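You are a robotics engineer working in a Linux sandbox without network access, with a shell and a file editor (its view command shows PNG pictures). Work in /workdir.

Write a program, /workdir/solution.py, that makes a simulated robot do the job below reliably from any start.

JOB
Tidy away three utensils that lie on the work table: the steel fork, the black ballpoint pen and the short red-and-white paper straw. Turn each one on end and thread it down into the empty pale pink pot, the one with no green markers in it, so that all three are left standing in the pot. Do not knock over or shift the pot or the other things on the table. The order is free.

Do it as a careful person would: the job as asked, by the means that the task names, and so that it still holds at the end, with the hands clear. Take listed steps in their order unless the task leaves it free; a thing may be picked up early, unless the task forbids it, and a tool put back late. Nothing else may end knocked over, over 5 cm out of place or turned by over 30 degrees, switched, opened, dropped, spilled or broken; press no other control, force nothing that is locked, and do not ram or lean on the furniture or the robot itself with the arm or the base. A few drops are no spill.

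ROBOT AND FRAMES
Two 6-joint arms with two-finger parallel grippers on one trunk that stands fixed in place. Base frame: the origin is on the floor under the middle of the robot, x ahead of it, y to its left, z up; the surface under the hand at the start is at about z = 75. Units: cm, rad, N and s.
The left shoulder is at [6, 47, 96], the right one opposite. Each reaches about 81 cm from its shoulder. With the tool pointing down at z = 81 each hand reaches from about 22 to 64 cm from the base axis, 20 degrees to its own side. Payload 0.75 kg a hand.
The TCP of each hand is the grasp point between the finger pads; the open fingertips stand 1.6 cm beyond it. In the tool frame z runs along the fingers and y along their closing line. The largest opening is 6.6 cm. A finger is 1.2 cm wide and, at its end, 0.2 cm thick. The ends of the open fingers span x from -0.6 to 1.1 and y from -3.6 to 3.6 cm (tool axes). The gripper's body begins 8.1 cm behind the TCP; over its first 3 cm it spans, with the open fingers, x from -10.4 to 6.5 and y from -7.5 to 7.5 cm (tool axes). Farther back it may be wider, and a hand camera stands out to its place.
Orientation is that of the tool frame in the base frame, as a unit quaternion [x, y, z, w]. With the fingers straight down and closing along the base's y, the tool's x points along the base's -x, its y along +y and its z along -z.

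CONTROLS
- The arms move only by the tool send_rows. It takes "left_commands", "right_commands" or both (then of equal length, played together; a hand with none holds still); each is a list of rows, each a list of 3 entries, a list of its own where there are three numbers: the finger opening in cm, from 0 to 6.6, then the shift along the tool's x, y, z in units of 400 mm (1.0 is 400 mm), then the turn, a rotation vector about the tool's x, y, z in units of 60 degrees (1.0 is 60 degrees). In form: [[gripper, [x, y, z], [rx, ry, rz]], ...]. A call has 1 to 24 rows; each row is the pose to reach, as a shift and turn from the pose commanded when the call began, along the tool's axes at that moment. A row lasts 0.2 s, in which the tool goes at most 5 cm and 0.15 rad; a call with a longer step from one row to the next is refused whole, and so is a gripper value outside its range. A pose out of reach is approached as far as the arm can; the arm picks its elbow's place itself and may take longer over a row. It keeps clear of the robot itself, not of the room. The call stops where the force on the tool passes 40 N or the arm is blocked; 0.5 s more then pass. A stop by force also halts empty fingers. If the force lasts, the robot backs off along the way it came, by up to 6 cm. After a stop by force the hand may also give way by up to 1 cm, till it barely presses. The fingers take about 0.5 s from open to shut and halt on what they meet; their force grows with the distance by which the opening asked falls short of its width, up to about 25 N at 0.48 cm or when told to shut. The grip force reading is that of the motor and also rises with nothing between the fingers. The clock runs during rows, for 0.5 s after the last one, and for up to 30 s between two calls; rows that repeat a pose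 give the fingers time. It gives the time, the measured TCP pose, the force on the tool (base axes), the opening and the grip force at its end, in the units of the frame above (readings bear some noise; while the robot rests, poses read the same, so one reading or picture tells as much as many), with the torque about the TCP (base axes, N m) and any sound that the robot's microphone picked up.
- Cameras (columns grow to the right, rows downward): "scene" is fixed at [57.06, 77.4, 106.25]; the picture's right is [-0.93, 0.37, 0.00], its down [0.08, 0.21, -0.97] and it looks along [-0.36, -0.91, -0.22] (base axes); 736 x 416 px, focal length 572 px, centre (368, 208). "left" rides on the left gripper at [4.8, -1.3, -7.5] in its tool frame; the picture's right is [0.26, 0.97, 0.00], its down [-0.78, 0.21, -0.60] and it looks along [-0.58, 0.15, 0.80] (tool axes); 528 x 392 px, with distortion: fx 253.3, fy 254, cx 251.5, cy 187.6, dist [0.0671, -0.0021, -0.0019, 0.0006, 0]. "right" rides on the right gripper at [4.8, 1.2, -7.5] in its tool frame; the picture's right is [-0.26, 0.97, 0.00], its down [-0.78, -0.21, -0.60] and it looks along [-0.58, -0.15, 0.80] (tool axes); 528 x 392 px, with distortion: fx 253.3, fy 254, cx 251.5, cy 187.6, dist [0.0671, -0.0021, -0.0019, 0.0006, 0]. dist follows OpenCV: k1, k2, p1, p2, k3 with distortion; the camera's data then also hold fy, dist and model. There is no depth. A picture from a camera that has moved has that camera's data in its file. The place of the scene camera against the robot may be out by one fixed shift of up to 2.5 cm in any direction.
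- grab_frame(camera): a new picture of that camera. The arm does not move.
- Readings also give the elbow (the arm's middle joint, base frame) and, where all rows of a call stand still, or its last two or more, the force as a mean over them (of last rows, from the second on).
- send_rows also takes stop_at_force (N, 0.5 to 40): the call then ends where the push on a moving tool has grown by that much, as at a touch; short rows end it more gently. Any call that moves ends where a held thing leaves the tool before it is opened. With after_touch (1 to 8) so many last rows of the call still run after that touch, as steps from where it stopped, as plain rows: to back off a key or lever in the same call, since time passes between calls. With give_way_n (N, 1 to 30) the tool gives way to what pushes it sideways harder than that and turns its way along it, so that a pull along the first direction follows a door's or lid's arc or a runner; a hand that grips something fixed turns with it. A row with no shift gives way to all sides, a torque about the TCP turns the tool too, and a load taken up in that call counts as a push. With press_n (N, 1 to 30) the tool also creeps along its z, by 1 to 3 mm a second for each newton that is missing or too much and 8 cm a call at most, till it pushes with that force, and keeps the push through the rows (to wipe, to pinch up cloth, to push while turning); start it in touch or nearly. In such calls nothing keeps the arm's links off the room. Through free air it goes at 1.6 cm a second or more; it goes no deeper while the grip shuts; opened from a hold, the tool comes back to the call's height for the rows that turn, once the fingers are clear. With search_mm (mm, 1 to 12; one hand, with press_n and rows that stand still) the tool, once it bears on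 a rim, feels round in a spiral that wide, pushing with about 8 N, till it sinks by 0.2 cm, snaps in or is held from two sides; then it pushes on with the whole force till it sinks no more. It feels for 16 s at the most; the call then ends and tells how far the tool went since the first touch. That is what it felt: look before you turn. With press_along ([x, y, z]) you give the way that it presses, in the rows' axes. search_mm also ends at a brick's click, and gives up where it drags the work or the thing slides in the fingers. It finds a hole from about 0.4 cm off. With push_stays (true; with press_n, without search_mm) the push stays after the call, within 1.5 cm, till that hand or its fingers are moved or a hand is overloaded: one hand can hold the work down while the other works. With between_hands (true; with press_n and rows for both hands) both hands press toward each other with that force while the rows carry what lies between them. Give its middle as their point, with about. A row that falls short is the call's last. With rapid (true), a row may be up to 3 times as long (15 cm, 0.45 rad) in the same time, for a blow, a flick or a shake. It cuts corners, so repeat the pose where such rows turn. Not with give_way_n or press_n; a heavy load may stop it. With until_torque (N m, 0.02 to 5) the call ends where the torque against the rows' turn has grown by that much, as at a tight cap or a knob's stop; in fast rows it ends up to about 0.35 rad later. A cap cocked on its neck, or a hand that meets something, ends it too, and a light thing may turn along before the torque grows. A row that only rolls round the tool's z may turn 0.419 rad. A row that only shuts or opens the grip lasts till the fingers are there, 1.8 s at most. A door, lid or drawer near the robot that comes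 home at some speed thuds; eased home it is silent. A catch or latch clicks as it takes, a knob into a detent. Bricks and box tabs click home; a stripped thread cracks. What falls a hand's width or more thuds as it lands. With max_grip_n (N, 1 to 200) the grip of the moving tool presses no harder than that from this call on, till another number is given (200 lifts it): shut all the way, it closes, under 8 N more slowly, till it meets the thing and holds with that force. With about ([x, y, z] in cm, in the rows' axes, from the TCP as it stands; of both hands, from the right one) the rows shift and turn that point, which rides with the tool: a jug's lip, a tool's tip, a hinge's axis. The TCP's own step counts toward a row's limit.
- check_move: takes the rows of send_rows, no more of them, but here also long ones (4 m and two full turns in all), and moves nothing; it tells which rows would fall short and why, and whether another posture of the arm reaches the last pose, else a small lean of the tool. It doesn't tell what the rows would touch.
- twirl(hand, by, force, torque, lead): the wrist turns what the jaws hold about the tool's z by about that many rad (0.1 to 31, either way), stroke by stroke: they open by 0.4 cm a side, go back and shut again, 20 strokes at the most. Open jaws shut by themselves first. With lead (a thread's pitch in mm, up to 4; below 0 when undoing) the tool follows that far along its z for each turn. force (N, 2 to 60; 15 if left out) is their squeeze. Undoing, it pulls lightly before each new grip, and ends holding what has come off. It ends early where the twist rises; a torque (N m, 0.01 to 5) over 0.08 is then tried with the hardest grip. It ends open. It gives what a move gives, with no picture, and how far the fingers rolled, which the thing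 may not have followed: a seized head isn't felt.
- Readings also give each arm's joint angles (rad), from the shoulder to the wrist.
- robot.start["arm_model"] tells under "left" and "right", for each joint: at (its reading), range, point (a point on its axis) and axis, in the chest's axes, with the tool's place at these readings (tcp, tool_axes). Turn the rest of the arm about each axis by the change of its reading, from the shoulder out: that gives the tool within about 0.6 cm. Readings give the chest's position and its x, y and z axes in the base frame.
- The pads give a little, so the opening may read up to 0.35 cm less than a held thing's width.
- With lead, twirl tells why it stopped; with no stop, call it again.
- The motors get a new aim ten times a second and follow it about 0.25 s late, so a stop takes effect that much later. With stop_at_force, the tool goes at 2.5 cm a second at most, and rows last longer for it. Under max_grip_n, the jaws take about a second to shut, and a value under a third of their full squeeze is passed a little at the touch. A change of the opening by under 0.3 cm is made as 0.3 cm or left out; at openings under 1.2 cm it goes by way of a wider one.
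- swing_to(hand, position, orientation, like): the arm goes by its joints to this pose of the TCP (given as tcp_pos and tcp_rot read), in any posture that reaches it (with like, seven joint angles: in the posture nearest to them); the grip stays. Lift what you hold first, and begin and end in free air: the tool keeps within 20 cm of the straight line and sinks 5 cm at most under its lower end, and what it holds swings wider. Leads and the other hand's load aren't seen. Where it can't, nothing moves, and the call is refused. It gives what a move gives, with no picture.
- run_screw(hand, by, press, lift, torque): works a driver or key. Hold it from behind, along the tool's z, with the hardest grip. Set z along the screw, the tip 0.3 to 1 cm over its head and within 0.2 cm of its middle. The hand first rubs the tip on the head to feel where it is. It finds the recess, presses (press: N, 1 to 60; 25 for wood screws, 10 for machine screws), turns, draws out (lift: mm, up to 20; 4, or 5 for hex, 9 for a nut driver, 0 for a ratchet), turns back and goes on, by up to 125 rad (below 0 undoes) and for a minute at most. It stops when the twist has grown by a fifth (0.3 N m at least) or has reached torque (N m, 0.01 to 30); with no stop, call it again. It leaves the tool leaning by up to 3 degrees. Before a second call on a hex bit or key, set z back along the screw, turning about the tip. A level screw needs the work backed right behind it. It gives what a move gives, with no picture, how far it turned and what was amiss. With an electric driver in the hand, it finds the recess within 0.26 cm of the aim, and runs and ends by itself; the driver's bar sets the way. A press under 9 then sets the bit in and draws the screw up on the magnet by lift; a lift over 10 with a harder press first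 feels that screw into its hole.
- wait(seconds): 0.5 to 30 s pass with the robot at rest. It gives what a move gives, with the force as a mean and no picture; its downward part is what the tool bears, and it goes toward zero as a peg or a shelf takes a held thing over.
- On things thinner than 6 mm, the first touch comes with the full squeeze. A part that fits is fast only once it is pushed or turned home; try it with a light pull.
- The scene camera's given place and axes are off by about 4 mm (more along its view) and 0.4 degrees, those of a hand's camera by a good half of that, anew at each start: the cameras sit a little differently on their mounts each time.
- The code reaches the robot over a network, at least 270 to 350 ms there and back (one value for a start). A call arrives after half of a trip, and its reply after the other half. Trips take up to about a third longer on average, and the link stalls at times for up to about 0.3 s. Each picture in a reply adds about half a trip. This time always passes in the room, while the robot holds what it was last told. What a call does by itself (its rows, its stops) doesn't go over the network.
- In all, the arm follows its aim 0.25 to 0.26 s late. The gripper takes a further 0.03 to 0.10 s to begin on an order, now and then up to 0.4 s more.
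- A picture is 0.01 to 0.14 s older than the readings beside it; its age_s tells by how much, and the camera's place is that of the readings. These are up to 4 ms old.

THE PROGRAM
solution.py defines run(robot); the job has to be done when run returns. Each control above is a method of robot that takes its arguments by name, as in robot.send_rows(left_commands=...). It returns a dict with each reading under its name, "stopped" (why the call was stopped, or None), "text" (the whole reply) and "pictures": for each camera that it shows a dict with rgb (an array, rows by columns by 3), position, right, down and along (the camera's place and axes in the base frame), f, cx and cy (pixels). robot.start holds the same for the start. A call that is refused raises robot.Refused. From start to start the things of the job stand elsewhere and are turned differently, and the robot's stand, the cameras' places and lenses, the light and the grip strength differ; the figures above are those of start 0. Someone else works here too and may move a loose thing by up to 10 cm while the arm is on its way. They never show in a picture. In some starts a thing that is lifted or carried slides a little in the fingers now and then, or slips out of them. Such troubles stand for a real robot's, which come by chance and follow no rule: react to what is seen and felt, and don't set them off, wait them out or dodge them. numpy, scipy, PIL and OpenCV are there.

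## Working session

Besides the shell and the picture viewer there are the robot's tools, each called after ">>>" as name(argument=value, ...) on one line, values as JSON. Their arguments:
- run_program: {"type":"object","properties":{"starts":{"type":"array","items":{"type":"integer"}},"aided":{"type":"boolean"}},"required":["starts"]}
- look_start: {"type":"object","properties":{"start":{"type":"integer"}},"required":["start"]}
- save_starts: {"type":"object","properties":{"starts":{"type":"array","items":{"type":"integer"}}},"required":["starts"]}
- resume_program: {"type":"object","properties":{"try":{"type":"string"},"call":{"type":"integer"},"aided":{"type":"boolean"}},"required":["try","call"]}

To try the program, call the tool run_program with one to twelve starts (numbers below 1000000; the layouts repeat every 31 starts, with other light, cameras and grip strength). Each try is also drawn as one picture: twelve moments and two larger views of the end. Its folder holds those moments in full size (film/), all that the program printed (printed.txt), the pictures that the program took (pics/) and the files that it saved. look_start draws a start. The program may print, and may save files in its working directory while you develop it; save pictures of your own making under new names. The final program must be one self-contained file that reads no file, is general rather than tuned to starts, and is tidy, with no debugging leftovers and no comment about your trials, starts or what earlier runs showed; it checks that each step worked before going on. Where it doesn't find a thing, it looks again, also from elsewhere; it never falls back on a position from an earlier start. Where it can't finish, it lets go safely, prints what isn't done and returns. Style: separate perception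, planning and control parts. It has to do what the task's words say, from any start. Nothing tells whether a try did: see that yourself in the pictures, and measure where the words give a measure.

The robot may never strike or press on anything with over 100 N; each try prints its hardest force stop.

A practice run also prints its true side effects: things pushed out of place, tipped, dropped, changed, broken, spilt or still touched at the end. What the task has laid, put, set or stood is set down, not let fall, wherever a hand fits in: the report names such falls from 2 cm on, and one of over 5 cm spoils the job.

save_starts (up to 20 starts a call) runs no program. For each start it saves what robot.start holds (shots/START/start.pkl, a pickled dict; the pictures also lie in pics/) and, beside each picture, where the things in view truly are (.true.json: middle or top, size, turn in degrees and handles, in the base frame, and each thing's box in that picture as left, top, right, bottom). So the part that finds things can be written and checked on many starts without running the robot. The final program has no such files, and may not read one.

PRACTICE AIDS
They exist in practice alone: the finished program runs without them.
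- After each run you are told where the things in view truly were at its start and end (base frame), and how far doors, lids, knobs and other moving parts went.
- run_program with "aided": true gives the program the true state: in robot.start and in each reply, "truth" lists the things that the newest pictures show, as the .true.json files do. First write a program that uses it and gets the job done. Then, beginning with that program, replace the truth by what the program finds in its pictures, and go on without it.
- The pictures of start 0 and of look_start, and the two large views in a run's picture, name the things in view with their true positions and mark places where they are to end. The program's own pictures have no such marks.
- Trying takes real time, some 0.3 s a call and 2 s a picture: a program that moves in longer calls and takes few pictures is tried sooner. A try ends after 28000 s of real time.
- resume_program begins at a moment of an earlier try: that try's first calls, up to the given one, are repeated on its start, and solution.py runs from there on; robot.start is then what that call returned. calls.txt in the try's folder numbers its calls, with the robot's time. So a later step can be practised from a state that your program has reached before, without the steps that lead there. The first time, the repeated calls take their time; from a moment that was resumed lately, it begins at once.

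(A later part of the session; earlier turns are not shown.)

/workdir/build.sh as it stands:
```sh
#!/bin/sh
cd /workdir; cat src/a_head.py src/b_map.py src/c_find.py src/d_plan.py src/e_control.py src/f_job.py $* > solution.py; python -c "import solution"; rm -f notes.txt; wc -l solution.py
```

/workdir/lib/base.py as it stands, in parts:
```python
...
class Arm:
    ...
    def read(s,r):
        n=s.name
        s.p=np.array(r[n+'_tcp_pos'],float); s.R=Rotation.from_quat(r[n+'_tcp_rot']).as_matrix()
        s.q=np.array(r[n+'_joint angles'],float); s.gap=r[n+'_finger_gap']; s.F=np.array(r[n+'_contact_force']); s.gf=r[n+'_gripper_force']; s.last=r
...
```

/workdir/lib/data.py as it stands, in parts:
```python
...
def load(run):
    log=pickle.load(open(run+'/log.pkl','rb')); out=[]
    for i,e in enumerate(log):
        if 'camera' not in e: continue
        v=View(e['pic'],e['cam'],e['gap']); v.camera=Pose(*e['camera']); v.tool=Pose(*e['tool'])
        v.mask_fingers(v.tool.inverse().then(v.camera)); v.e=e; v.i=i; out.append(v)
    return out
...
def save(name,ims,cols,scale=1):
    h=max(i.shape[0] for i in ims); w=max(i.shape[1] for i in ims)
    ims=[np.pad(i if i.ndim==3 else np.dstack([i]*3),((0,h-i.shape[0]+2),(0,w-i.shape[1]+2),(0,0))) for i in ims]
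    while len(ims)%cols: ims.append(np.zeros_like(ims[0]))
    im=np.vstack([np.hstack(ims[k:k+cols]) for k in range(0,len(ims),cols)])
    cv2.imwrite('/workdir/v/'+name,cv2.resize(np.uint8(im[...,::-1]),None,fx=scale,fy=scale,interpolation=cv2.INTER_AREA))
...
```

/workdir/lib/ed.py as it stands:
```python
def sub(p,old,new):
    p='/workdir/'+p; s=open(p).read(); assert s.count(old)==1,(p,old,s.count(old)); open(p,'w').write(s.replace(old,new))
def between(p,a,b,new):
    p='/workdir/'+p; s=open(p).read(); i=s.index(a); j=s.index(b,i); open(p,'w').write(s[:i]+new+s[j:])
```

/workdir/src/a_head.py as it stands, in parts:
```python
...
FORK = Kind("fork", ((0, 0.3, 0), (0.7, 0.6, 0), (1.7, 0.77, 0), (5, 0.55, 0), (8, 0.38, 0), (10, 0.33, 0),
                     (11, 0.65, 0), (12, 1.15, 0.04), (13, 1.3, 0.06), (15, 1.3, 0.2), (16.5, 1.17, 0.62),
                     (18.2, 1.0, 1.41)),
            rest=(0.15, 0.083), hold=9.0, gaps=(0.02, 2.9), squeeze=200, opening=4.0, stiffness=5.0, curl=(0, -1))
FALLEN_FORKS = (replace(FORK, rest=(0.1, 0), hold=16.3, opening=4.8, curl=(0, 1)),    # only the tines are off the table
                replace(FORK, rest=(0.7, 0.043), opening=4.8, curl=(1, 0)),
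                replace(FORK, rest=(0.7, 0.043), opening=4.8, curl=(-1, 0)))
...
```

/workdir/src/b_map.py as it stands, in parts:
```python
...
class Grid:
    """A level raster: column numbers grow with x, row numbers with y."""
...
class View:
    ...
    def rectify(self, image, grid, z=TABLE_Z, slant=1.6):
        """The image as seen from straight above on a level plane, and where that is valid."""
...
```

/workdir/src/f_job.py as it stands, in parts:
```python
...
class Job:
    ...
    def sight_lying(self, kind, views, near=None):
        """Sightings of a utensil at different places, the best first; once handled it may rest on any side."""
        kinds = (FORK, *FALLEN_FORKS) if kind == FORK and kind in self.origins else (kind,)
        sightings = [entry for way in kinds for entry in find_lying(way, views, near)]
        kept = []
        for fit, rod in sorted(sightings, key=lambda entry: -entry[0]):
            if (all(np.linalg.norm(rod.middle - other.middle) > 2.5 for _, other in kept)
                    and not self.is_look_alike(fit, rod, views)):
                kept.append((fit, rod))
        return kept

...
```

```bash
cd /workdir && cat > /tmp/ed4.py <<'E'
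exec(open('/workdir/lib/ed.py').read())
sub('src/f_job.py','''        """Sightings of a utensil at different places, the best first; once handled it may rest on any side."""
        kinds = (FORK, *FALLEN_FORKS) if kind == FORK and kind in self.origins else (kind,)
''','''        """Sightings of a utensil at different places, the best first; after a mishap it may rest on any side."""
        upset = kind in self.origins and kind not in self.laid
        kinds = (FORK, *FALLEN_FORKS) if kind == FORK and upset else (kind,)
''')
E
python /tmp/ed4.py; grep -n "laid" src/*.py; ./build.sh exp/dev.py
```

```text
src/d_plan.py:192:        """The grasp to make, with a set-down pose if the rod has to be laid elsewhere first; or None."""
src/f_job.py:27:        self.laid = {}              # by kind: where a hand has just set it down
src/f_job.py:93:        upset = kind in self.origins and kind not in self.laid
src/f_job.py:165:            laid = self.laid.pop(kind, None)
src/f_job.py:169:            if np.linalg.norm(seen.middle - rod.middle) < 2.5 and (fit > SURE or laid):
src/f_job.py:170:                self.scene.lying[kind] = seen if fit > SURE else laid
src/f_job.py:240:            self.laid[rod.kind] = rod
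1862 solution.py
```

>>> run_program(starts=[114,115,116,117,118,119,120,121,122,124], aided=true)

```text
start 114: the program ran to its end; ended at 414 s after 185 calls; force stops 0; side effects: strip was pushed out of place; picture: runs/027_start114/film.png
truly, at the start (base frame, cm): fork middle [45.1, -8.5, 75.8], turned 0.0 degrees; pot top [27.5, 6.8, 75.7], turned -180.0 degrees; ballpoint pen middle [32.8, 21.5, 75.4], turned 20.0 degrees; paper straw middle [62.3, 14.3, 75.6], turned -159.0 degrees; pen pot middle [27.5, 6.8, 79.4], turned -180.0 degrees; record card middle [54.8, -3.6, 75.1], turned -88.0 degrees; used glove middle [54.1, 24.8, 76.4]; scent menu middle [57.0, 24.7, 75.1], turned -88.0 degrees; metal sheet middle [58.3, 17.4, 75.0], turned -89.0 degrees; instruction card middle [58.5, 11.3, 75.2], turned -90.0 degrees; scent menu middle [59.0, 12.0, 75.1], turned -91.0 degrees; jigger middle [67.3, -5.3, 79.3], turned -90.0 degrees; ink pad middle [51.0, 52.5, 75.8], turned -90.0 degrees; mixing glass middle [74.1, 24.6, 83.2], turned -90.0 degrees; spray button middle [67.5, -29.4, 85.4], slid to -0.0 (shut 0.0, open 0.4); scent strip middle [68.2, 9.1, 75.2], turned 95.0 degrees
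truly, at the end (base frame, cm): fork middle [28.9, 7.7, 83.8], turned -148.0 degrees; pot top [27.5, 6.8, 75.7], turned -180.0 degrees; ballpoint pen middle [28.8, 8.0, 82.3], turned 15.0 degrees; paper straw middle [28.3, 6.0, 80.2], turned 36.0 degrees
truly, parts that move: spray button slides from 0 (shut) to 4 (open) mm: -0 at the start, -0 to -0 on the way, -0 at the end; dial turns from 0 (shut) to 355 (open) degrees: 0 at the start, 0 to 0 on the way, 0 at the end
fork: it is not seen standing in the pot
All three stand in the pot.

start 115: the program ran to its end; ended at 266 s after 127 calls; force stops 0; side effects: none; picture: runs/027_start115/film.png
truly, at the start (base frame, cm): fork middle [45.1, -8.5, 75.8], turned 0.0 degrees; pot top [37.4, 11.2, 75.7], turned -112.0 degrees; ballpoint pen middle [27.3, 30.7, 75.4], turned -10.0 degrees; paper straw middle [62.5, 12.1, 75.6], turned 133.0 degrees; pen pot middle [37.4, 11.2, 79.4], turned -112.0 degrees; used glove middle [54.1, 24.8, 76.4]; scent menu middle [57.0, 24.7, 75.1], turned -88.0 degrees; ink pad middle [51.0, 52.5, 75.8], turned -90.0 degrees; record card middle [54.8, -3.6, 75.1], turned -88.0 degrees; metal sheet middle [58.3, 17.4, 75.0], turned -89.0 degrees; rubber stamp middle [44.5, 63.5, 78.9], turned -90.0 degrees; instruction card middle [58.5, 11.3, 75.2], turned -90.0 degrees; scent menu middle [59.0, 12.0, 75.1], turned -91.0 degrees
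truly, at the end (base frame, cm): fork middle [36.8, 13.8, 83.0], turned -89.0 degrees; pot top [37.4, 11.2, 75.7], turned -112.0 degrees; ballpoint pen middle [39.1, 12.0, 82.4], turned -4.0 degrees; paper straw middle [38.6, 11.0, 80.5], turned -5.0 degrees; rubber stamp middle [44.5, 63.5, 78.9], turned -90.0 degrees; ink pad middle [51.0, 52.5, 75.8], turned -90.0 degrees; dial middle [47.0, 72.5, 79.8], turned to 0.0 degrees (shut 0.0, open 355.0); kitchen timer middle [47.0, 72.5, 76.7], turned -90.0 degrees; gift card middle [56.0, 64.5, 75.0], turned -86.0 degrees; metal sheet middle [57.9, -63.8, 75.1], turned -93.0 degrees; candle jar middle [63.9, -55.1, 79.8], turned -20.0 degrees
truly, parts that move: dial turns from 0 (shut) to 355 (open) degrees: 0 at the start, 0 to 0 on the way, 0 at the end; spray button slides from 0 (shut) to 4 (open) mm: -0 at the start, -0 to -0 on the way, -0 at the end
All three stand in the pot.

start 116: the program ran to its end; ended at 299 s after 139 calls; force stops 0; side effects: none; picture: runs/027_start116/film.png
truly, at the start (base frame, cm): fork middle [45.1, -8.5, 75.8], turned 0.0 degrees; pot top [27.6, 2.0, 75.7], turned 122.0 degrees; ballpoint pen middle [28.9, 22.4, 75.4], turned 110.0 degrees; paper straw middle [61.2, 15.0, 75.6], turned 168.0 degrees; pen pot middle [27.6, 2.0, 79.4], turned 122.0 degrees; used glove middle [54.1, 24.8, 76.4]; scent menu middle [57.0, 24.7, 75.1], turned -88.0 degrees; record card middle [54.8, -3.6, 75.1], turned -88.0 degrees; ink pad middle [51.0, 52.5, 75.8], turned -90.0 degrees; metal sheet middle [58.3, 17.4, 75.0], turned -89.0 degrees; scent menu middle [59.0, 12.0, 75.1], turned -91.0 degrees; mixing glass middle [74.1, 24.6, 83.2], turned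 -90.0 degrees; instruction card middle [58.5, 11.3, 75.2], turned -90.0 degrees; jigger middle [67.3, -5.3, 79.3], turned -90.0 degrees; rubber stamp middle [44.5, 63.5, 78.9], turned -90.0 degrees; putty lump middle [73.5, 44.4, 75.8], turned -34.0 degrees
truly, at the end (base frame, cm): fork middle [29.1, 4.0, 83.1], turned -145.0 degrees; pot top [27.6, 2.0, 75.7], turned 122.0 degrees; ballpoint pen middle [29.4, 2.9, 82.4], turned 173.0 degrees; paper straw middle [29.0, 1.6, 80.5], turned 1.0 degrees; rubber stamp middle [44.5, 63.5, 78.9], turned -90.0 degrees; ink pad middle [51.0, 52.5, 75.8], turned -90.0 degrees; dial middle [47.0, 72.5, 79.8], turned to 0.0 degrees (shut 0.0, open 355.0); kitchen timer middle [47.0, 72.5, 76.7], turned -90.0 degrees; gift card middle [56.0, 64.5, 75.0], turned -86.0 degrees
truly, parts that move: dial turns from 0 (shut) to 355 (open) degrees: 0 at the start, 0 to 0 on the way, 0 at the end; spray button slides from 0 (shut) to 4 (open) mm: -0 at the start, -0 to -0 on the way, -0 at the end
All three stand in the pot.

start 117: the program ran to its end; ended at 296 s after 138 calls; force stops 0; side effects: none; picture: runs/027_start117/film.png
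truly, at the start (base frame, cm): fork middle [45.1, -13.5, 75.8], turned 0.0 degrees; pot top [28.3, -4.7, 75.7], turned -62.0 degrees; ballpoint pen middle [34.2, 20.0, 75.4], turned 96.0 degrees; paper straw middle [61.9, 7.6, 75.6], turned 126.0 degrees; pen pot middle [28.3, -4.7, 79.4], turned -62.0 degrees; used glove middle [54.1, 19.8, 76.4]; scent menu middle [57.0, 19.7, 75.1], turned -88.0 degrees; metal sheet middle [58.3, 12.4, 75.0], turned -89.0 degrees; record card middle [54.8, -8.6, 75.1], turned -88.0 degrees; scent menu middle [59.0, 7.0, 75.1], turned -91.0 degrees; instruction card middle [58.5, 6.3, 75.2], turned -90.0 degrees; ink pad middle [51.0, 47.5, 75.8], turned -90.0 degrees; mixing glass middle [74.1, 19.6, 83.2], turned -90.0 degrees; jigger middle [67.3, -10.3, 79.3], turned -90.0 degrees; rubber stamp middle [44.5, 58.5, 78.9], turned -90.0 degrees; scent strip middle [68.2, 4.1, 75.2], turned 95.0 degrees
truly, at the end (base frame, cm): fork middle [30.9, -4.8, 83.0], turned 163.0 degrees; pot top [28.3, -4.7, 75.7], turned -62.0 degrees; ballpoint pen middle [29.6, -5.9, 82.3], turned 160.0 degrees; paper straw middle [28.5, -6.4, 80.6], turned -43.0 degrees; rubber stamp middle [44.5, 58.5, 78.9], turned -90.0 degrees; ink pad middle [51.0, 47.5, 75.8], turned -90.0 degrees
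truly, parts that move: dial turns from 0 (shut) to 355 (open) degrees: 0 at the start, 0 to 0 on the way, 0 at the end; spray button slides from 0 (shut) to 4 (open) mm: -0 at the start, -0 to -0 on the way, -0 at the end
All three stand in the pot.

start 118: the program ran to its end; ended at 285 s after 136 calls; force stops 0; side effects: none; picture: runs/027_start118/film.png
truly, at the start (base frame, cm): fork middle [45.1, -13.5, 75.8], turned 0.0 degrees; pot top [33.4, -2.3, 75.7], turned 28.0 degrees; ballpoint pen middle [28.4, 26.9, 75.4], turned 9.0 degrees; paper straw middle [57.6, 5.1, 75.6], turned -134.0 degrees; pen pot middle [33.4, -2.3, 79.4], turned 28.0 degrees; used glove middle [54.1, 19.8, 76.4]; record card middle [54.8, -8.6, 75.1], turned -88.0 degrees; scent menu middle [57.0, 19.7, 75.1], turned -88.0 degrees; metal sheet middle [58.3, 12.4, 75.0], turned -89.0 degrees; instruction card middle [58.5, 6.3, 75.2], turned -90.0 degrees; scent menu middle [59.0, 7.0, 75.1], turned -91.0 degrees; ink pad middle [51.0, 47.5, 75.8], turned -90.0 degrees; jigger middle [67.3, -10.2, 79.3], turned -90.0 degrees; mixing glass middle [74.1, 19.6, 83.2], turned -90.0 degrees; spray button middle [67.5, -34.4, 85.4], slid to -0.0 (shut 0.0, open 0.4); scent strip middle [68.2, 4.1, 75.2], turned 95.0 degrees
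truly, at the end (base frame, cm): fork middle [35.3, -3.0, 83.3], turned 165.0 degrees; pot top [33.4, -2.3, 75.7], turned 28.0 degrees; ballpoint pen middle [35.2, -2.4, 82.3], turned 17.0 degrees; paper straw middle [34.4, -1.6, 80.5], turned 14.0 degrees; rubber stamp middle [44.5, 58.5, 78.9], turned -90.0 degrees; dial middle [47.0, 67.5, 79.8], turned to 0.0 degrees (shut 0.0, open 355.0); ink pad middle [51.0, 47.5, 75.8], turned -90.0 degrees; kitchen timer middle [47.0, 67.5, 76.7], turned -90.0 degrees; gift card middle [56.0, 59.5, 75.0], turned -86.0 degrees
truly, parts that move: spray button slides from 0 (shut) to 4 (open) mm: -0 at the start, -0 to -0 on the way, -0 at the end; dial turns from 0 (shut) to 355 (open) degrees: 0 at the start, 0 to 0 on the way, 0 at the end
All three stand in the pot.

start 119: the program ran to its end; ended at 351 s after 174 calls; force stops 0; side effects: none; picture: runs/027_start119/film.png
truly, at the start (base frame, cm): fork middle [45.1, -8.5, 75.8], turned 0.0 degrees; pot top [22.7, 15.2, 75.7], turned -75.0 degrees; ballpoint pen middle [37.8, 28.1, 75.4], turned -171.0 degrees; paper straw middle [58.6, 13.4, 75.6], turned 17.0 degrees; pen pot middle [22.7, 15.2, 79.4], turned -75.0 degrees; used glove middle [54.1, 24.8, 76.4]; record card middle [54.8, -3.6, 75.1], turned -88.0 degrees; scent menu middle [57.0, 24.7, 75.1], turned -88.0 degrees; metal sheet middle [58.3, 17.4, 75.0], turned -89.0 degrees; ink pad middle [51.0, 52.5, 75.8], turned -90.0 degrees; instruction card middle [58.5, 11.3, 75.2], turned -90.0 degrees; scent menu middle [59.0, 12.0, 75.1], turned -91.0 degrees; jigger middle [67.3, -5.2, 79.3], turned -90.0 degrees; rubber stamp middle [44.5, 63.5, 78.9], turned -90.0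 degrees; scent strip middle [68.2, 9.1, 75.2], turned 95.0 degrees; spray button middle [67.5, -29.4, 85.4], slid to -0.0 (shut 0.0, open 0.4)
truly, at the end (base frame, cm): fork middle [25.4, 15.1, 83.0], turned -170.0 degrees; pot top [22.7, 15.2, 75.7], turned -75.0 degrees; ballpoint pen middle [23.8, 16.8, 82.4], turned 22.0 degrees; paper straw middle [23.4, 15.8, 80.3], turned -171.0 degrees; rubber stamp middle [44.5, 63.5, 78.9], turned -90.0 degrees; pen pot middle [22.7, 15.2, 79.4], turned -75.0 degrees
truly, parts that move: spray button slides from 0 (shut) to 4 (open) mm: -0 at the start, -0 to -0 on the way, -0 at the end; dial turns from 0 (shut) to 355 (open) degrees: 0 at the start, 0 to 0 on the way, 0 at the end
All three stand in the pot.

start 120: the program ran to its end; ended at 272 s after 132 calls; force stops 0; side effects: none; picture: runs/027_start120/film.png
truly, at the start (base frame, cm): fork middle [45.1, -8.5, 75.8], turned 0.0 degrees; pot top [34.6, 15.4, 75.7], turned -155.0 degrees; ballpoint pen middle [34.1, 33.6, 75.4], turned 94.0 degrees; paper straw middle [53.5, 12.3, 75.6], turned 87.0 degrees; pen pot middle [34.6, 15.4, 79.4], turned -155.0 degrees; record card middle [54.8, -3.6, 75.1], turned -88.0 degrees; ink pad middle [51.0, 52.5, 75.8], turned -90.0 degrees; instruction card middle [58.5, 11.3, 75.2], turned -90.0 degrees; used glove middle [54.1, 24.8, 76.4]; scent menu middle [59.0, 12.0, 75.1], turned -91.0 degrees; rubber stamp middle [44.5, 63.5, 78.9], turned -90.0 degrees; scent menu middle [57.0, 24.7, 75.1], turned -88.0 degrees; metal sheet middle [58.3, 17.4, 75.0], turned -89.0 degrees; jigger middle [67.3, -5.2, 79.3], turned -90.0 degrees; dial middle [47.0, 72.5, 79.8], turned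 to 0.0 degrees (shut 0.0, open 355.0); gift card middle [56.0, 64.5, 75.0], turned -86.0 degrees
truly, at the end (base frame, cm): fork middle [34.2, 17.9, 82.9], turned -90.0 degrees; pot top [34.6, 15.4, 75.7], turned -155.0 degrees; ballpoint pen middle [36.2, 16.4, 82.4], turned -3.0 degrees; paper straw middle [36.0, 15.6, 80.5], turned -8.0 degrees; ink pad middle [51.0, 52.5, 75.8], turned -90.0 degrees; pen pot middle [34.6, 15.4, 79.4], turned -155.0 degrees
truly, parts that move: dial turns from 0 (shut) to 355 (open) degrees: 0 at the start, 0 to 0 on the way, 0 at the end; spray button slides from 0 (shut) to 4 (open) mm: -0 at the start, -0 to -0 on the way, -0 at the end
All three stand in the pot.

start 121: the program ran to its end; ended at 279 s after 132 calls; force stops 0; side effects: none; picture: runs/027_start121/film.png
truly, at the start (base frame, cm): fork middle [45.1, -8.5, 75.8], turned 0.0 degrees; pot top [26.9, 17.9, 75.7], turned 56.0 degrees; ballpoint pen middle [32.4, 39.4, 75.4], turned 129.0 degrees; paper straw middle [53.9, 10.4, 75.6], turned 73.0 degrees; pen pot middle [26.9, 17.9, 79.4], turned 56.0 degrees; ink pad middle [51.0, 52.5, 75.8], turned -90.0 degrees; record card middle [54.8, -3.6, 75.1], turned -88.0 degrees; used glove middle [54.1, 24.8, 76.4]; rubber stamp middle [44.5, 63.5, 78.9], turned -90.0 degrees; scent menu middle [57.0, 24.7, 75.1], turned -88.0 degrees; instruction card middle [58.5, 11.3, 75.2], turned -90.0 degrees; scent menu middle [59.0, 12.0, 75.1], turned -91.0 degrees; gift card middle [56.0, 64.5, 75.0], turned -86.0 degrees; metal sheet middle [58.3, 17.4, 75.0], turned -89.0 degrees; dial middle [47.0, 72.5, 79.8], turned to 0.0 degrees (shut 0.0, open 355.0); jigger middle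 [67.3, -5.3, 79.3], turned -90.0 degrees
truly, at the end (base frame, cm): fork middle [26.2, 20.4, 83.0], turned -88.0 degrees; pot top [26.9, 17.9, 75.7], turned 56.0 degrees; ballpoint pen middle [28.7, 18.2, 82.3], turned 168.0 degrees; paper straw middle [28.1, 17.4, 80.5], turned -17.0 degrees; ink pad middle [51.0, 52.5, 75.8], turned -90.0 degrees; pen pot middle [26.9, 17.9, 79.4], turned 56.0 degrees
truly, parts that move: dial turns from 0 (shut) to 355 (open) degrees: 0 at the start, 0 to 0 on the way, 0 at the end; spray button slides from 0 (shut) to 4 (open) mm: -0 at the start, -0 to -0 on the way, -0 at the end
All three stand in the pot.

start 122: the program ran to its end; ended at 272 s after 135 calls; force stops 0; side effects: none; picture: runs/027_start122/film.png
truly, at the start (base frame, cm): fork middle [45.1, -8.5, 75.8], turned 0.0 degrees; pot top [38.5, 4.8, 75.7], turned 178.0 degrees; ballpoint pen middle [32.7, 26.4, 75.4], turned -158.0 degrees; paper straw middle [58.1, 15.5, 75.6], turned 175.0 degrees; pen pot middle [38.5, 4.8, 79.4], turned 178.0 degrees; used glove middle [54.1, 24.8, 76.4]; record card middle [54.8, -3.6, 75.1], turned -88.0 degrees; scent menu middle [57.0, 24.7, 75.1], turned -88.0 degrees; metal sheet middle [58.3, 17.4, 75.0], turned -89.0 degrees; instruction card middle [58.5, 11.3, 75.2], turned -90.0 degrees; scent menu middle [59.0, 12.0, 75.1], turned -91.0 degrees; jigger middle [67.3, -5.3, 79.3], turned -90.0 degrees; ink pad middle [51.0, 52.5, 75.8], turned -90.0 degrees; spray button middle [67.5, -29.4, 85.4], slid to -0.0 (shut 0.0, open 0.4); spray head middle [67.5, -29.4, 80.1], turned -50.0 degrees; mixing glass middle [74.1, 24.6, 83.2], turned -90.0 degrees
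truly, at the end (base frame, cm): fork middle [39.7, 7.0, 82.9], turned -127.0 degrees; pot top [38.5, 4.8, 75.7], turned 178.0 degrees; ballpoint pen middle [40.5, 5.1, 82.4], turned -135.0 degrees; paper straw middle [39.4, 5.8, 80.5], turned 33.0 degrees; candle jar middle [63.9, -55.1, 79.8], turned -20.0 degrees; metal sheet middle [57.9, -63.8, 75.1], turned -93.0 degrees
truly, parts that move: spray button slides from 0 (shut) to 4 (open) mm: -0 at the start, -0 to -0 on the way, -0 at the end; dial turns from 0 (shut) to 355 (open) degrees: 0 at the start, 0 to 0 on the way, 0 at the end
All three stand in the pot.

start 124: the program ran to its end; ended at 267 s after 129 calls; force stops 0; side effects: none; picture: runs/027_start124/film.png
truly, at the start (base frame, cm): fork middle [45.1, -8.5, 75.8], turned 0.0 degrees; pot top [28.2, 10.5, 75.7], turned 129.0 degrees; ballpoint pen middle [26.6, 24.7, 75.4], turned 39.0 degrees; paper straw middle [54.4, 9.0, 75.6], turned 28.0 degrees; pen pot middle [28.2, 10.5, 79.4], turned 129.0 degrees; used glove middle [54.1, 24.8, 76.4]; scent menu middle [57.0, 24.7, 75.1], turned -88.0 degrees; metal sheet middle [58.3, 17.4, 75.0], turned -89.0 degrees; instruction card middle [58.5, 11.3, 75.2], turned -90.0 degrees; scent menu middle [59.0, 12.0, 75.1], turned -91.0 degrees; record card middle [54.8, -3.6, 75.1], turned -88.0 degrees; ink pad middle [51.0, 52.5, 75.8], turned -90.0 degrees; mixing glass middle [74.1, 24.6, 83.2], turned -90.0 degrees
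truly, at the end (base frame, cm): fork middle [29.3, 13.0, 83.1], turned -130.0 degrees; pot top [28.2, 10.5, 75.7], turned 129.0 degrees; ballpoint pen middle [29.9, 10.8, 82.3], turned 35.0 degrees; paper straw middle [29.6, 9.4, 80.4], turned -142.0 degrees; rubber stamp middle [44.5, 63.5, 78.9], turned -90.0 degrees; ink pad middle [51.0, 52.5, 75.8], turned -90.0 degrees; dial middle [47.0, 72.5, 79.8], turned to 0.0 degrees (shut 0.0, open 355.0); kitchen timer middle [47.0, 72.5, 76.7], turned -90.0 degrees; gift card middle [56.0, 64.5, 75.0], turned -86.0 degrees
truly, parts that move: dial turns from 0 (shut) to 355 (open) degrees: 0 at the start, 0 to 0 on the way, 0 at the end; spray button slides from 0 (shut) to 4 (open) mm: -0 at the start, -0 to -0 on the way, -0 at the end
All three stand in the pot.
```

```bash
cd /workdir && python lib/summ.py 027 | cut -c1-330
```

```text
== 027_start114 layout 21 | fork: it is not seen standing in the pot / All three stand in the pot.
   Ls1.06 Lp1. Lf0.77 P1. P1. Ls1.16 
    40 grasp straw left lean 35 cost 5.2 p1.15 z-0.13 << 56 MOVED paper straw [62.4, 14.2, 75.6] [62.9, 13.3, 75.6] -159.0 -169.0>> g0.62 t40/-1(-0.6) t63/60(-0.5) P0.83 ins39 t76/74(-0.3) P0.98 P0.97 Ss1.15 Lp0.96 
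    74 grasp pen left lean 40 cost 1.8 p1.00 z-0.33 g0.66 t1/1(-0.1) t66/65(+0.0) P0.89 ins40 t81/80(-0.1) P0.97 P0.96 Ss1.04 Sp0.91 Lf0.85 
   106 grasp fork right lean 40 cost 7.7 p0.83 z-0.25 g0.78 t1/5(-0.1) t85/70(-0.3) P0.99 ins35 t85/80(-0.1) P0.9 P0.94 Ss0.97 Sp0.92 Sf0.21 P0.88 Ss0.97 Sp0.93 Sf0.27 P0.93 Ss0.98 Sp0.93 Sf0.32 Lf0.55 Lu0.4 Le0.55 Le0.63 P0.55 P0.92 P0.94 P0.9 Ss1.01 Sp0.94 Sf0.24 P0.95 Ss1.01 Sp0.94 Sf0.41
== 027_start115 layout 22 | All three stand in the pot.
   Ls0.96 Lp0.98 Lf0.69 P0.97 P1. Ls1.07 
    40 grasp straw left lean 30 cost 4.1 p1.09 z0.09 g0.66 t0/-1(-0.4) t55/55(-0.4) P0.91 ins44 t75/74(-0.2) P0.98 P0.92 Ss1.13 Lp1. 
    68 grasp pen left lean 35 cost 2.7 p1.00 z-0.17 g0.68 t3/1(-0.3) t59/60(+0.0) P0.98 ins45 t79/80(+0.1) P0.98 P0.91 Ss1.01 Sp0.90 Lf0.85 
    98 grasp fork right lean 30 cost 6.3 p0.81 z-0.12 <<112 MOVED record card [54.8, -3.6, 75.1] [54.8, -3.2, 75.1]>> g0.76 t0/5(-0.3) t55/60(-0.3) P0.94 ins45 t76/80(-0.3) P0.85 P0.84 Sp0.76 Ss0.99 Sf0.58
== 027_start116 layout 23 | All three stand in the pot.
   Ls0.89 Lp0.92 Lf0.66 P0.81 P0.97 Ls1.02 
    40 grasp straw left lean 35 cost 4.6 p1.07 z0.12 g0.67 t1/-1(-0.4) t66/60(-0.7) P0.92 ins39 t81/74(-0.3) P0.97 P0.96 Ss1.03 Lp1. 
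    72 grasp pen left lean 35 cost 2.6 p0.98 z-0.18 g0.7 t3/1(-0.3) t60/60(-0.4) P0.95 ins45 t80/80(-0.3) P0.94 P0.92 Ss1.03 Sp0.96 Lf0.87 
   107 grasp fork right lean 35 cost 6.3 p0.81 z-0.31 <<123 MOVED record card [54.8, -3.6, 75.1] [54.8, -3.2, 75.1]>> g0.81 t0/4(-0.2) t58/64(+0.1) P0.92 ins40 t74/80(+0.0) P0.91 P0.93 Ss1.01 Sp1.00 Sf0.72
== 027_start117 layout 24 | All three stand in the pot.
   Ls0.76 Lp0.91 Lf0.63 P0.92 P1. Ls0.95 
    40 grasp straw left lean 35 cost 4.3 p1.06 z-0.03 g0.65 t2/-1(-0.3) t60/60(-0.8) P0.97 ins39 t75/74(-0.7) P0.98 P0.96 Ss0.96 Lp1. 
    73 grasp pen left lean 40 cost 1.4 p1.00 z-0.11 g0.65 t1/1(-0.4) t65/65(-0.4) P0.98 ins40 t80/80(-0.2) P0.96 P0.92 Ss0.94 Sp0.99 Lf0.86 
   105 grasp fork right lean 35 cost 4.6 p0.80 z-0.23 <<122 MOVED record card [54.8, -8.6, 75.1] [54.8, -8.3, 75.1]>> g0.82 t0/4(-0.2) t60/64(+0.0) P0.94 ins40 t76/80(+0.0) P0.92 P0.91 Sp0.93 Ss0.78 Sf0.66
== 027_start118 layout 25 | All three stand in the pot.
   Ls0.89 Lp0.98 Lf0.7 P1. P1. Ls1.19 
    39 grasp straw right lean 35 cost 5.7 p1.17 z-0.35 g0.64 t1/-1(-0.2) t60/60(-0.1) P0.97 ins39 t75/74(-0.1) P0.98 P0.99 Ss1.10 Lp1. 
    75 grasp pen left lean 40 cost 1.6 p0.99 z0.08 g0.67 t0/1(-0.5) t65/65(+0.2) P0.97 ins40 t80/80(+0.4) P0.95 P0.94 Ss1.15 Sp0.87 Lf0.87 
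   105 grasp fork right lean 20 cost 8.0 p0.83 z-0.36 g0.76 t1/5(+0.0) t44/50(+0.0) P0.96 ins49 t68/74(-0.1) P0.92 P0.9 Sp0.98 Ss1.18 Sf0.64
== 027_start119 layout 26 | All three stand in the pot.
   Ls0.95 Lp0.96 Lf0.69 P0.84 P0.94 Ls1.02 
    40 grasp straw left lean 35 cost 4.3 p0.89 z0.13 g0.67 t0/0(-0.3) t60/60(-0.1) P0.91 ins39 t74/74(+0.1) P0.98 P0.96 Ss0.82 Lp0.98 
    69 grasp pen left lean 40 cost 1.0 p0.96 z-0.07 g0.67 t2/-1(-0.6) t66/65(+0.0) P0.95 ins40 t81/80(+0.0) P0.97 P0.94 Ss0.43 Sp0.74 Lf0.9 
   102 grasp fork right lean -10 cost 18.5 p0.80 z-0.24 <<121 MOVED record card [54.8, -3.6, 75.1] [54.8, -3.3, 75.1]>> g0.78 t1/4(-0.2) <<123 lay [36.6 -0.34 76.68]>> z-0.17 t0/5(-0.1) Lf0.98 
   142 grasp fork left lean 40 cost 8.4 p0.85 z-0.05 g0.81 t1/4(-0.3) t65/70(-0.2) P0.96 ins35 t75/80(-0.1) P0.92 P0.87 Ss0.86 Sp0.92 Sf0.57
== 027_start120 layout 27 | All three stand in the pot.
   Ls0.93 Lp0.89 Lf0.68 P0.85 P1. Ls1.03 
    40 grasp straw left lean 30 cost 4.1 p1.09 z0.11 g0.65 t1/-1(-0.5) t58/55(-0.4) P0.87 ins44 t77/74(-0.1) P0.98 P0.95 Ss0.93 Lp0.98 
    69 grasp pen left lean 30 cost 1.0 p0.84 z-0.18 g0.66 t1/-0(-0.4) t55/55(+0.0) P0.95 ins44 t74/74(+0.1) P0.94 P0.91 Ss0.85 Sp0.87 Lf0.84 
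   100 grasp fork right lean 25 cost 10.5 p0.80 z-0.43 g0.72 t1/4(+0.0) t50/54(-0.1) P0.95 ins50 t75/80(-0.2) P0.87 P0.86 Ss0.97 Sp0.90 Sf0.62
== 027_start121 layout 28 | All three stand in the pot.
   Ls0.98 Lp1. Lf0.74 P1. P0.99 Ls1.07 
    40 grasp straw left lean 35 cost 5.0 p1.09 z0.4 g0.68 t2/-1(-0.6) t61/60(-0.5) P1. ins39 t75/74(-0.4) P0.98 P0.98 Ss1.09 Lp0.9 
    69 grasp pen left lean 35 cost 2.4 p0.99 z0.05 g0.68 t1/1(-0.4) t59/60(-0.4) P0.97 ins45 t79/80(-0.3) P0.96 P0.95 Ss0.99 Sp0.99 Lf0.87 
    99 grasp fork right lean 25 cost 10.8 p0.73 z-0.35 <<115 MOVED record card [54.8, -3.6, 75.1] [54.8, -3.2, 75.1]>> g0.78 t1/5(+0.0) t50/55(-0.2) P0.96 ins50 t76/81(-0.2) P0.91 P0.9 Ss0.87 Sp0.85 Sf0.53
== 027_start122 layout 29 | All three stand in the pot.
   Ls0.96 Lp0.93 Lf0.74 P0.98 P0.96 Ls1.05 
    40 grasp straw left lean 30 cost 3.9 p1.02 z-0.12 g0.68 t1/-1(-0.3) t56/55(-0.3) P0.88 ins44 t75/74(-0.1) P0.97 P0.92 Ss0.97 Lp0.94 
    70 grasp pen left lean 35 cost 1.3 p0.99 z-0.23 g0.68 t1/1(-0.2) t59/60(-0.3) P0.9 ins45 t79/80(-0.2) P0.92 P0.88 Ss1.12 Sp0.99 Lf0.91 
   102 grasp fork right lean 40 cost 8.0 p0.85 z-0.18 g0.65 t88/4(-0.6) t85/70(-0.3) P0.93 ins35 t85/80(-0.3) P0.92 P0.92 Sp0.97 Ss1.35 Sf0.62
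== 027_start124 layout 0 | All three stand in the pot.
   Ls0.9 Lp0.96 Lf0.66 P0.98 P1. Ls1.03 
    40 grasp straw left lean 40 cost 2.9 p0.86 z0.13 g0.68 t10/-0(-0.4) t64/65(+0.0) P0.94 ins34 t73/74(+0.0) P0.97 P0.94 Ss0.94 Lp0.87 
    68 grasp pen left lean 40 cost 7.9 p0.97 z0.07 g0.68 t3/1(-0.6) t65/65(+0.1) P0.96 ins40 t80/80(+0.2) P0.94 P0.94 Ss1.03 Sp0.86 Lf0.91 
    98 grasp fork right lean 40 cost 8.1 p0.81 z-0.28 <<114 MOVED record card [54.8, -3.6, 75.1] [54.8, -3.1, 75.1]>> g0.71 t9/5(+0.0) t66/70(-0.2) P0.97 ins35 t76/80(-0.2) P0.92 P0.9 Sp0.89 Ss1.07 Sf0.72
```

```bash
cd /workdir && sed -n 1,200p runs/027_start114/notes.txt | grep -v "lying \(up\|edge\)" | cut -c1-210 | sed -n 5,30p; cat > /tmp/a.py <<'E'
exec(open('/workdir/lib/data.py').read())
run=glob.glob('/workdir/runs/027_*start114')[0]
vs=load(run)
last=None
for v in vs:
    t=v.e['truth']
    print(v.e['n'],v.e.get('tag'),[(k,x['centre'],x.get('yaw')) for k,x in t.items() if 'strip' in k and v.e['when'][k]==v.e['n']])
sel=[v for v in vs if 38<v.e['n']<62]+[v for v in vs if v.e.get('tag')=='inspect' and v.e['n']>130][:3]
save('a.png',[v.rgb for v in sel],3,0.8)
print([v.e['n'] for v in sel]); print(vs[-1].e['truth']['fork'])
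E
python /tmp/a.py
```

```text
 38   pot [1.] [28.17  6.65] [27.5, 6.8, 79.4]
 40   lying straw [1.16 1.16 0.61] [62.84 13.7 ] [62.3, 14.3, 75.6]
 40 grasp straw  left lean 35 cost 5.2
 45   presence 1.15
 55   touch [-0.25 -0.1  -0.2   0.03 -0.23 -0.03 -0.01  0.  ] ease [ 0.1  -0.09  0.03] F [-16.3, 12.4, 4.4] miss [ 0.33 -0.17 -0.13]
 56 MOVED paper straw [62.4, 14.2, 75.6] [62.9, 13.3, 75.6] -159.0 -169.0
 56   closed 0.62
 58    carry gap 0.62 true-pred(tool) [ 0.23  0.6  -0.11] tilt 40 pred -1 foot z 77.9 pred 78.5
 61    carry gap 0.66 true-pred(tool) [-0.49 -0.21 -0.03] tilt 63 pred 60 foot z 85.7 pred 86.2
 61   pot [0.83 0.36] [28.15  6.61] [27.5, 6.8, 79.4]
 61   insert turn 15 lean 39
 66    carry gap 0.66 true-pred(tool) [-0.45 -0.23 -0.19] tilt 76 pred 74 foot z 76.0 pred 76.3
 70   pot [0.98] [28.15  6.65] [27.5, 6.8, 79.4]
 72   pot [0.97 0.39 0.39] [28.18  6.63] [27.5, 6.8, 79.4]
 72   standing straw 1.15 [29.32  6.75 80.29] ([28.8, 7.0, 80.5], 17.0, 66, [75.7, 85.3])
 74   lying pen [0.96 0.96 0.66] [33.52 21.22] [32.8, 21.5, 75.4]
 74 grasp pen  left lean 40 cost 1.8
 78   presence 1.00
 89   touch [-0.12 -0.12 -0.17 -0.16 -0.13 -0.07  0.    0.    0.  ] back [-0.01  0.01 -0.01] F [-7.0, 3.9, 8.7] miss [ 0.4  -0.16 -0.33]
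 90   closed 0.66
 92    carry gap 0.66 true-pred(tool) [-0.67 -0.46  0.14] tilt 1 pred 1 foot z 78.0 pred 78.1
 94    carry gap 0.66 true-pred(tool) [-0.35 -0.06 -0.47] tilt 66 pred 65 foot z 87.2 pred 87.2
 94   pot [0.89] [28.22  6.59] [27.5, 6.8, 79.4]
 94   insert turn -0 lean 40
 97    carry gap 0.66 true-pred(tool) [-0.47 -0.14 -0.42] tilt 81 pred 80 foot z 76.4 pred 76.5
101   pot [0.97 0.44] [28.24  6.63] [27.5, 6.8, 79.4]
6 None []
8 None []
10 None []
12 None [('scent strip', [72.7, 8.2, 75.0], 98.0)]
14 None [('scent strip', [72.7, 8.2, 75.0], 98.0)]
16 None [('scent strip', [68.2, 9.1, 75.2], 95.0)]
19 None [('scent strip', [72.7, 8.2, 75.0], 98.0)]
22 None []
24 None []
26 None []
28 None [('scent strip', [68.2, 9.1, 75.2], 95.0)]
30 None [('scent strip', [68.3, -44.9, 78.3], -120.0)]
32 None [('scent strip', [72.5, -45.5, 78.0], -97.0), ('dish with the black cherry strip', [71.8, -41.1, 76.5], -90.0)]
35 look [('scent strip', [68.3, -44.9, 78.3], -120.0), ('dish with the black cherry strip', [71.8, -41.1, 76.5], -90.0)]
38 None []
40 look [('scent strip', [72.7, 8.2, 75.0], 98.0)]
45 above [('scent strip', [72.7, 8.2, 75.0], 98.0)]
58 carry [('scent strip', [57.6, -7.5, 75.1], 52.0)]
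61 carry [('scent strip', [57.6, -7.5, 75.1], 52.0)]
66 carry [('scent strip', [57.6, -7.5, 75.1], 52.0)]
70 None [('scent strip', [57.6, -7.5, 75.1], 52.0)]
72 inspect [('scent strip', [57.6, -7.5, 75.1], 52.0)]
74 look [('scent strip', [72.7, 8.2, 75.0], 98.0)]
78 above [('scent strip', [72.7, 8.2, 75.0], 98.0)]
92 carry [('scent strip', [72.7, 8.2, 75.0], 98.0)]
94 carry [('scent strip', [57.6, -7.5, 75.1], 52.0)]
97 carry [('scent strip', [57.6, -7.5, 75.1], 52.0)]
101 None [('scent strip', [57.6, -7.5, 75.1], 52.0)]
103 inspect [('scent strip', [57.6, -7.5, 75.1], 52.0)]
106 look [('scent strip', [57.6, -7.5, 75.1], 52.0)]
109 above [('scent strip', [57.6, -7.5, 75.1], 52.0)]
123 carry [('scent strip', [57.6, -7.3, 75.1], 52.0)]
126 carry []
129 carry [('scent strip', [57.6, -7.3, 75.1], 52.0)]
133 None [('scent strip', [57.6, -7.3, 75.1], 52.0)]
136 inspect [('scent strip', [57.6, -7.3, 75.1], 52.0)]
139 inspect [('scent strip', [57.6, -7.3, 75.1], 52.0)]
142 inspect []
146 None []
148 None []
150 None [('scent strip', [57.6, -7.3, 75.1], 52.0)]
152 None [('scent strip', [72.7, 8.2, 75.0], 98.0)]
154 None []
156 None []
159 None []
162 None [('scent strip', [72.5, -45.5, 78.0], -97.0)]
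164 None [('scent strip', [68.3, -44.9, 78.3], -120.0)]
166 None [('scent strip', [57.6, -7.3, 75.1], 52.0)]
168 None [('scent strip', [57.6, -7.3, 75.1], 52.0)]
170 None [('scent strip', [72.5, -45.5, 78.0], -97.0), ('dish with the black cherry strip', [71.8, -41.1, 76.5], -90.0)]
172 None [('scent strip', [72.5, -45.5, 78.0], -97.0), ('dish with the black cherry strip', [71.8, -41.1, 76.5], -90.0)]
175 look [('scent strip', [72.5, -45.5, 78.0], -97.0), ('dish with the black cherry strip', [71.8, -41.1, 76.5], -90.0)]
178 None []
180 None []
182 inspect [('scent strip', [57.6, -7.3, 75.1], 52.0)]
184 inspect [('scent strip', [57.6, -7.3, 75.1], 52.0)]
[40, 45, 58, 61, 136, 139, 142]
{'name': 'fork', 'centre': [28.9, 7.7, 83.8], 'size': [18.2, 2.6, 1.5], 'yaw': -148.0, 'tilt': 100, 'foot_top_z': [75.1, 92.6]}
```

View /workdir/v/a.png

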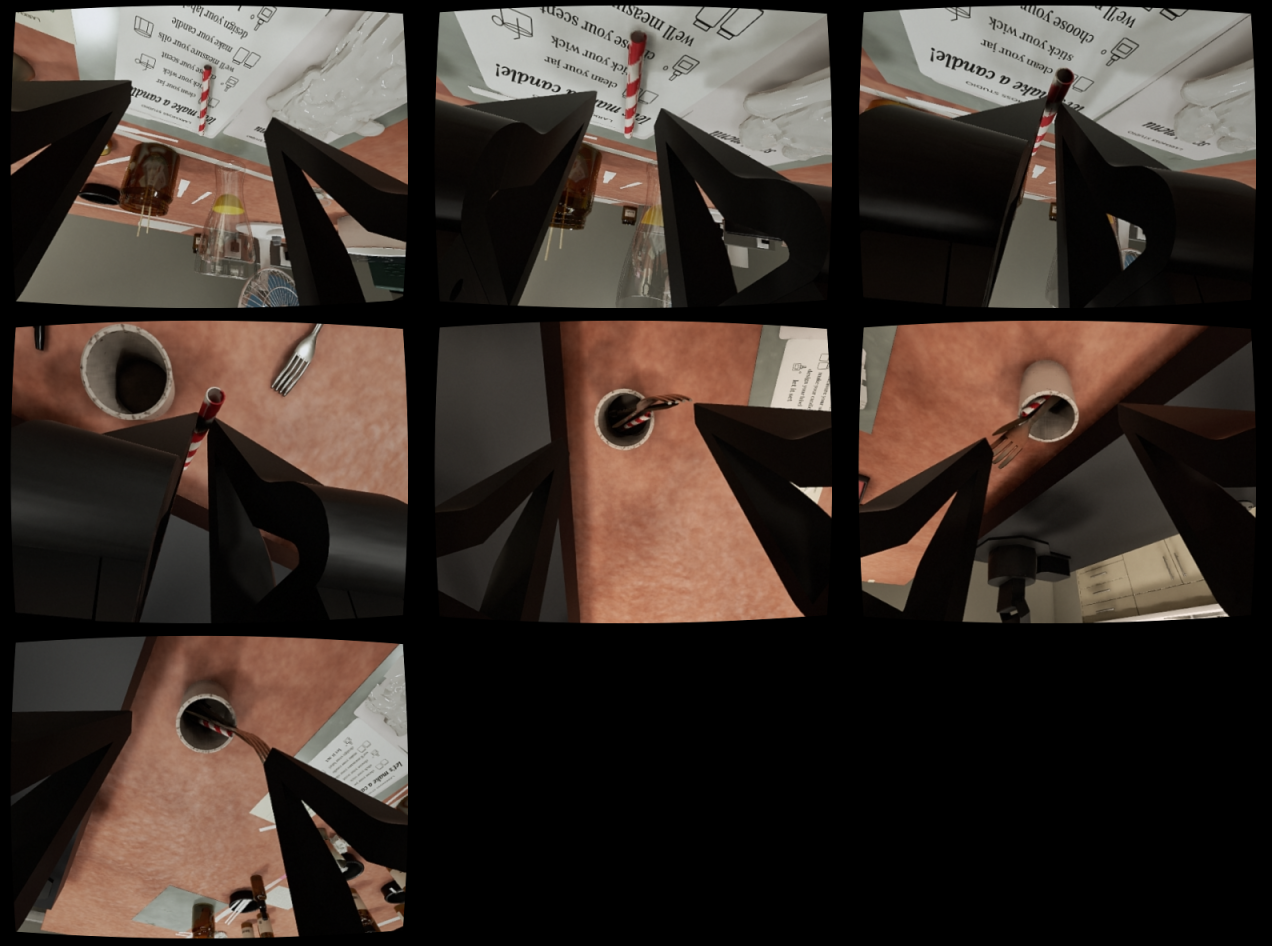

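```bash
cd /workdir && cat > /tmp/a.py <<'E'
exec(open('/workdir/lib/data.py').read())
run=glob.glob('/workdir/runs/027_*start114')[0]
V={v.e['n']:v for v in load(run)}
g=Grid((50,-15),(80,30),0.08)
ims=[]
for n in (12,16,40,45,58,74,150,152,156):
    f,ok=V[n].rectify(V[n].rgb,g,75.2,slant=3); ims.append((f*ok[...,None])[::-1])
save('a.png',ims,5,0.7)
E
python /tmp/a.py; ls runs/027_start114/pics | head -5; grep -o '"name": "[^"]*strip[^}]*}' shots/21/pics/000_*.true.json | cut -c1-250
```

```text
000_left.json
000_left.png
000_right.json
000_right.png
000_scene.json
```

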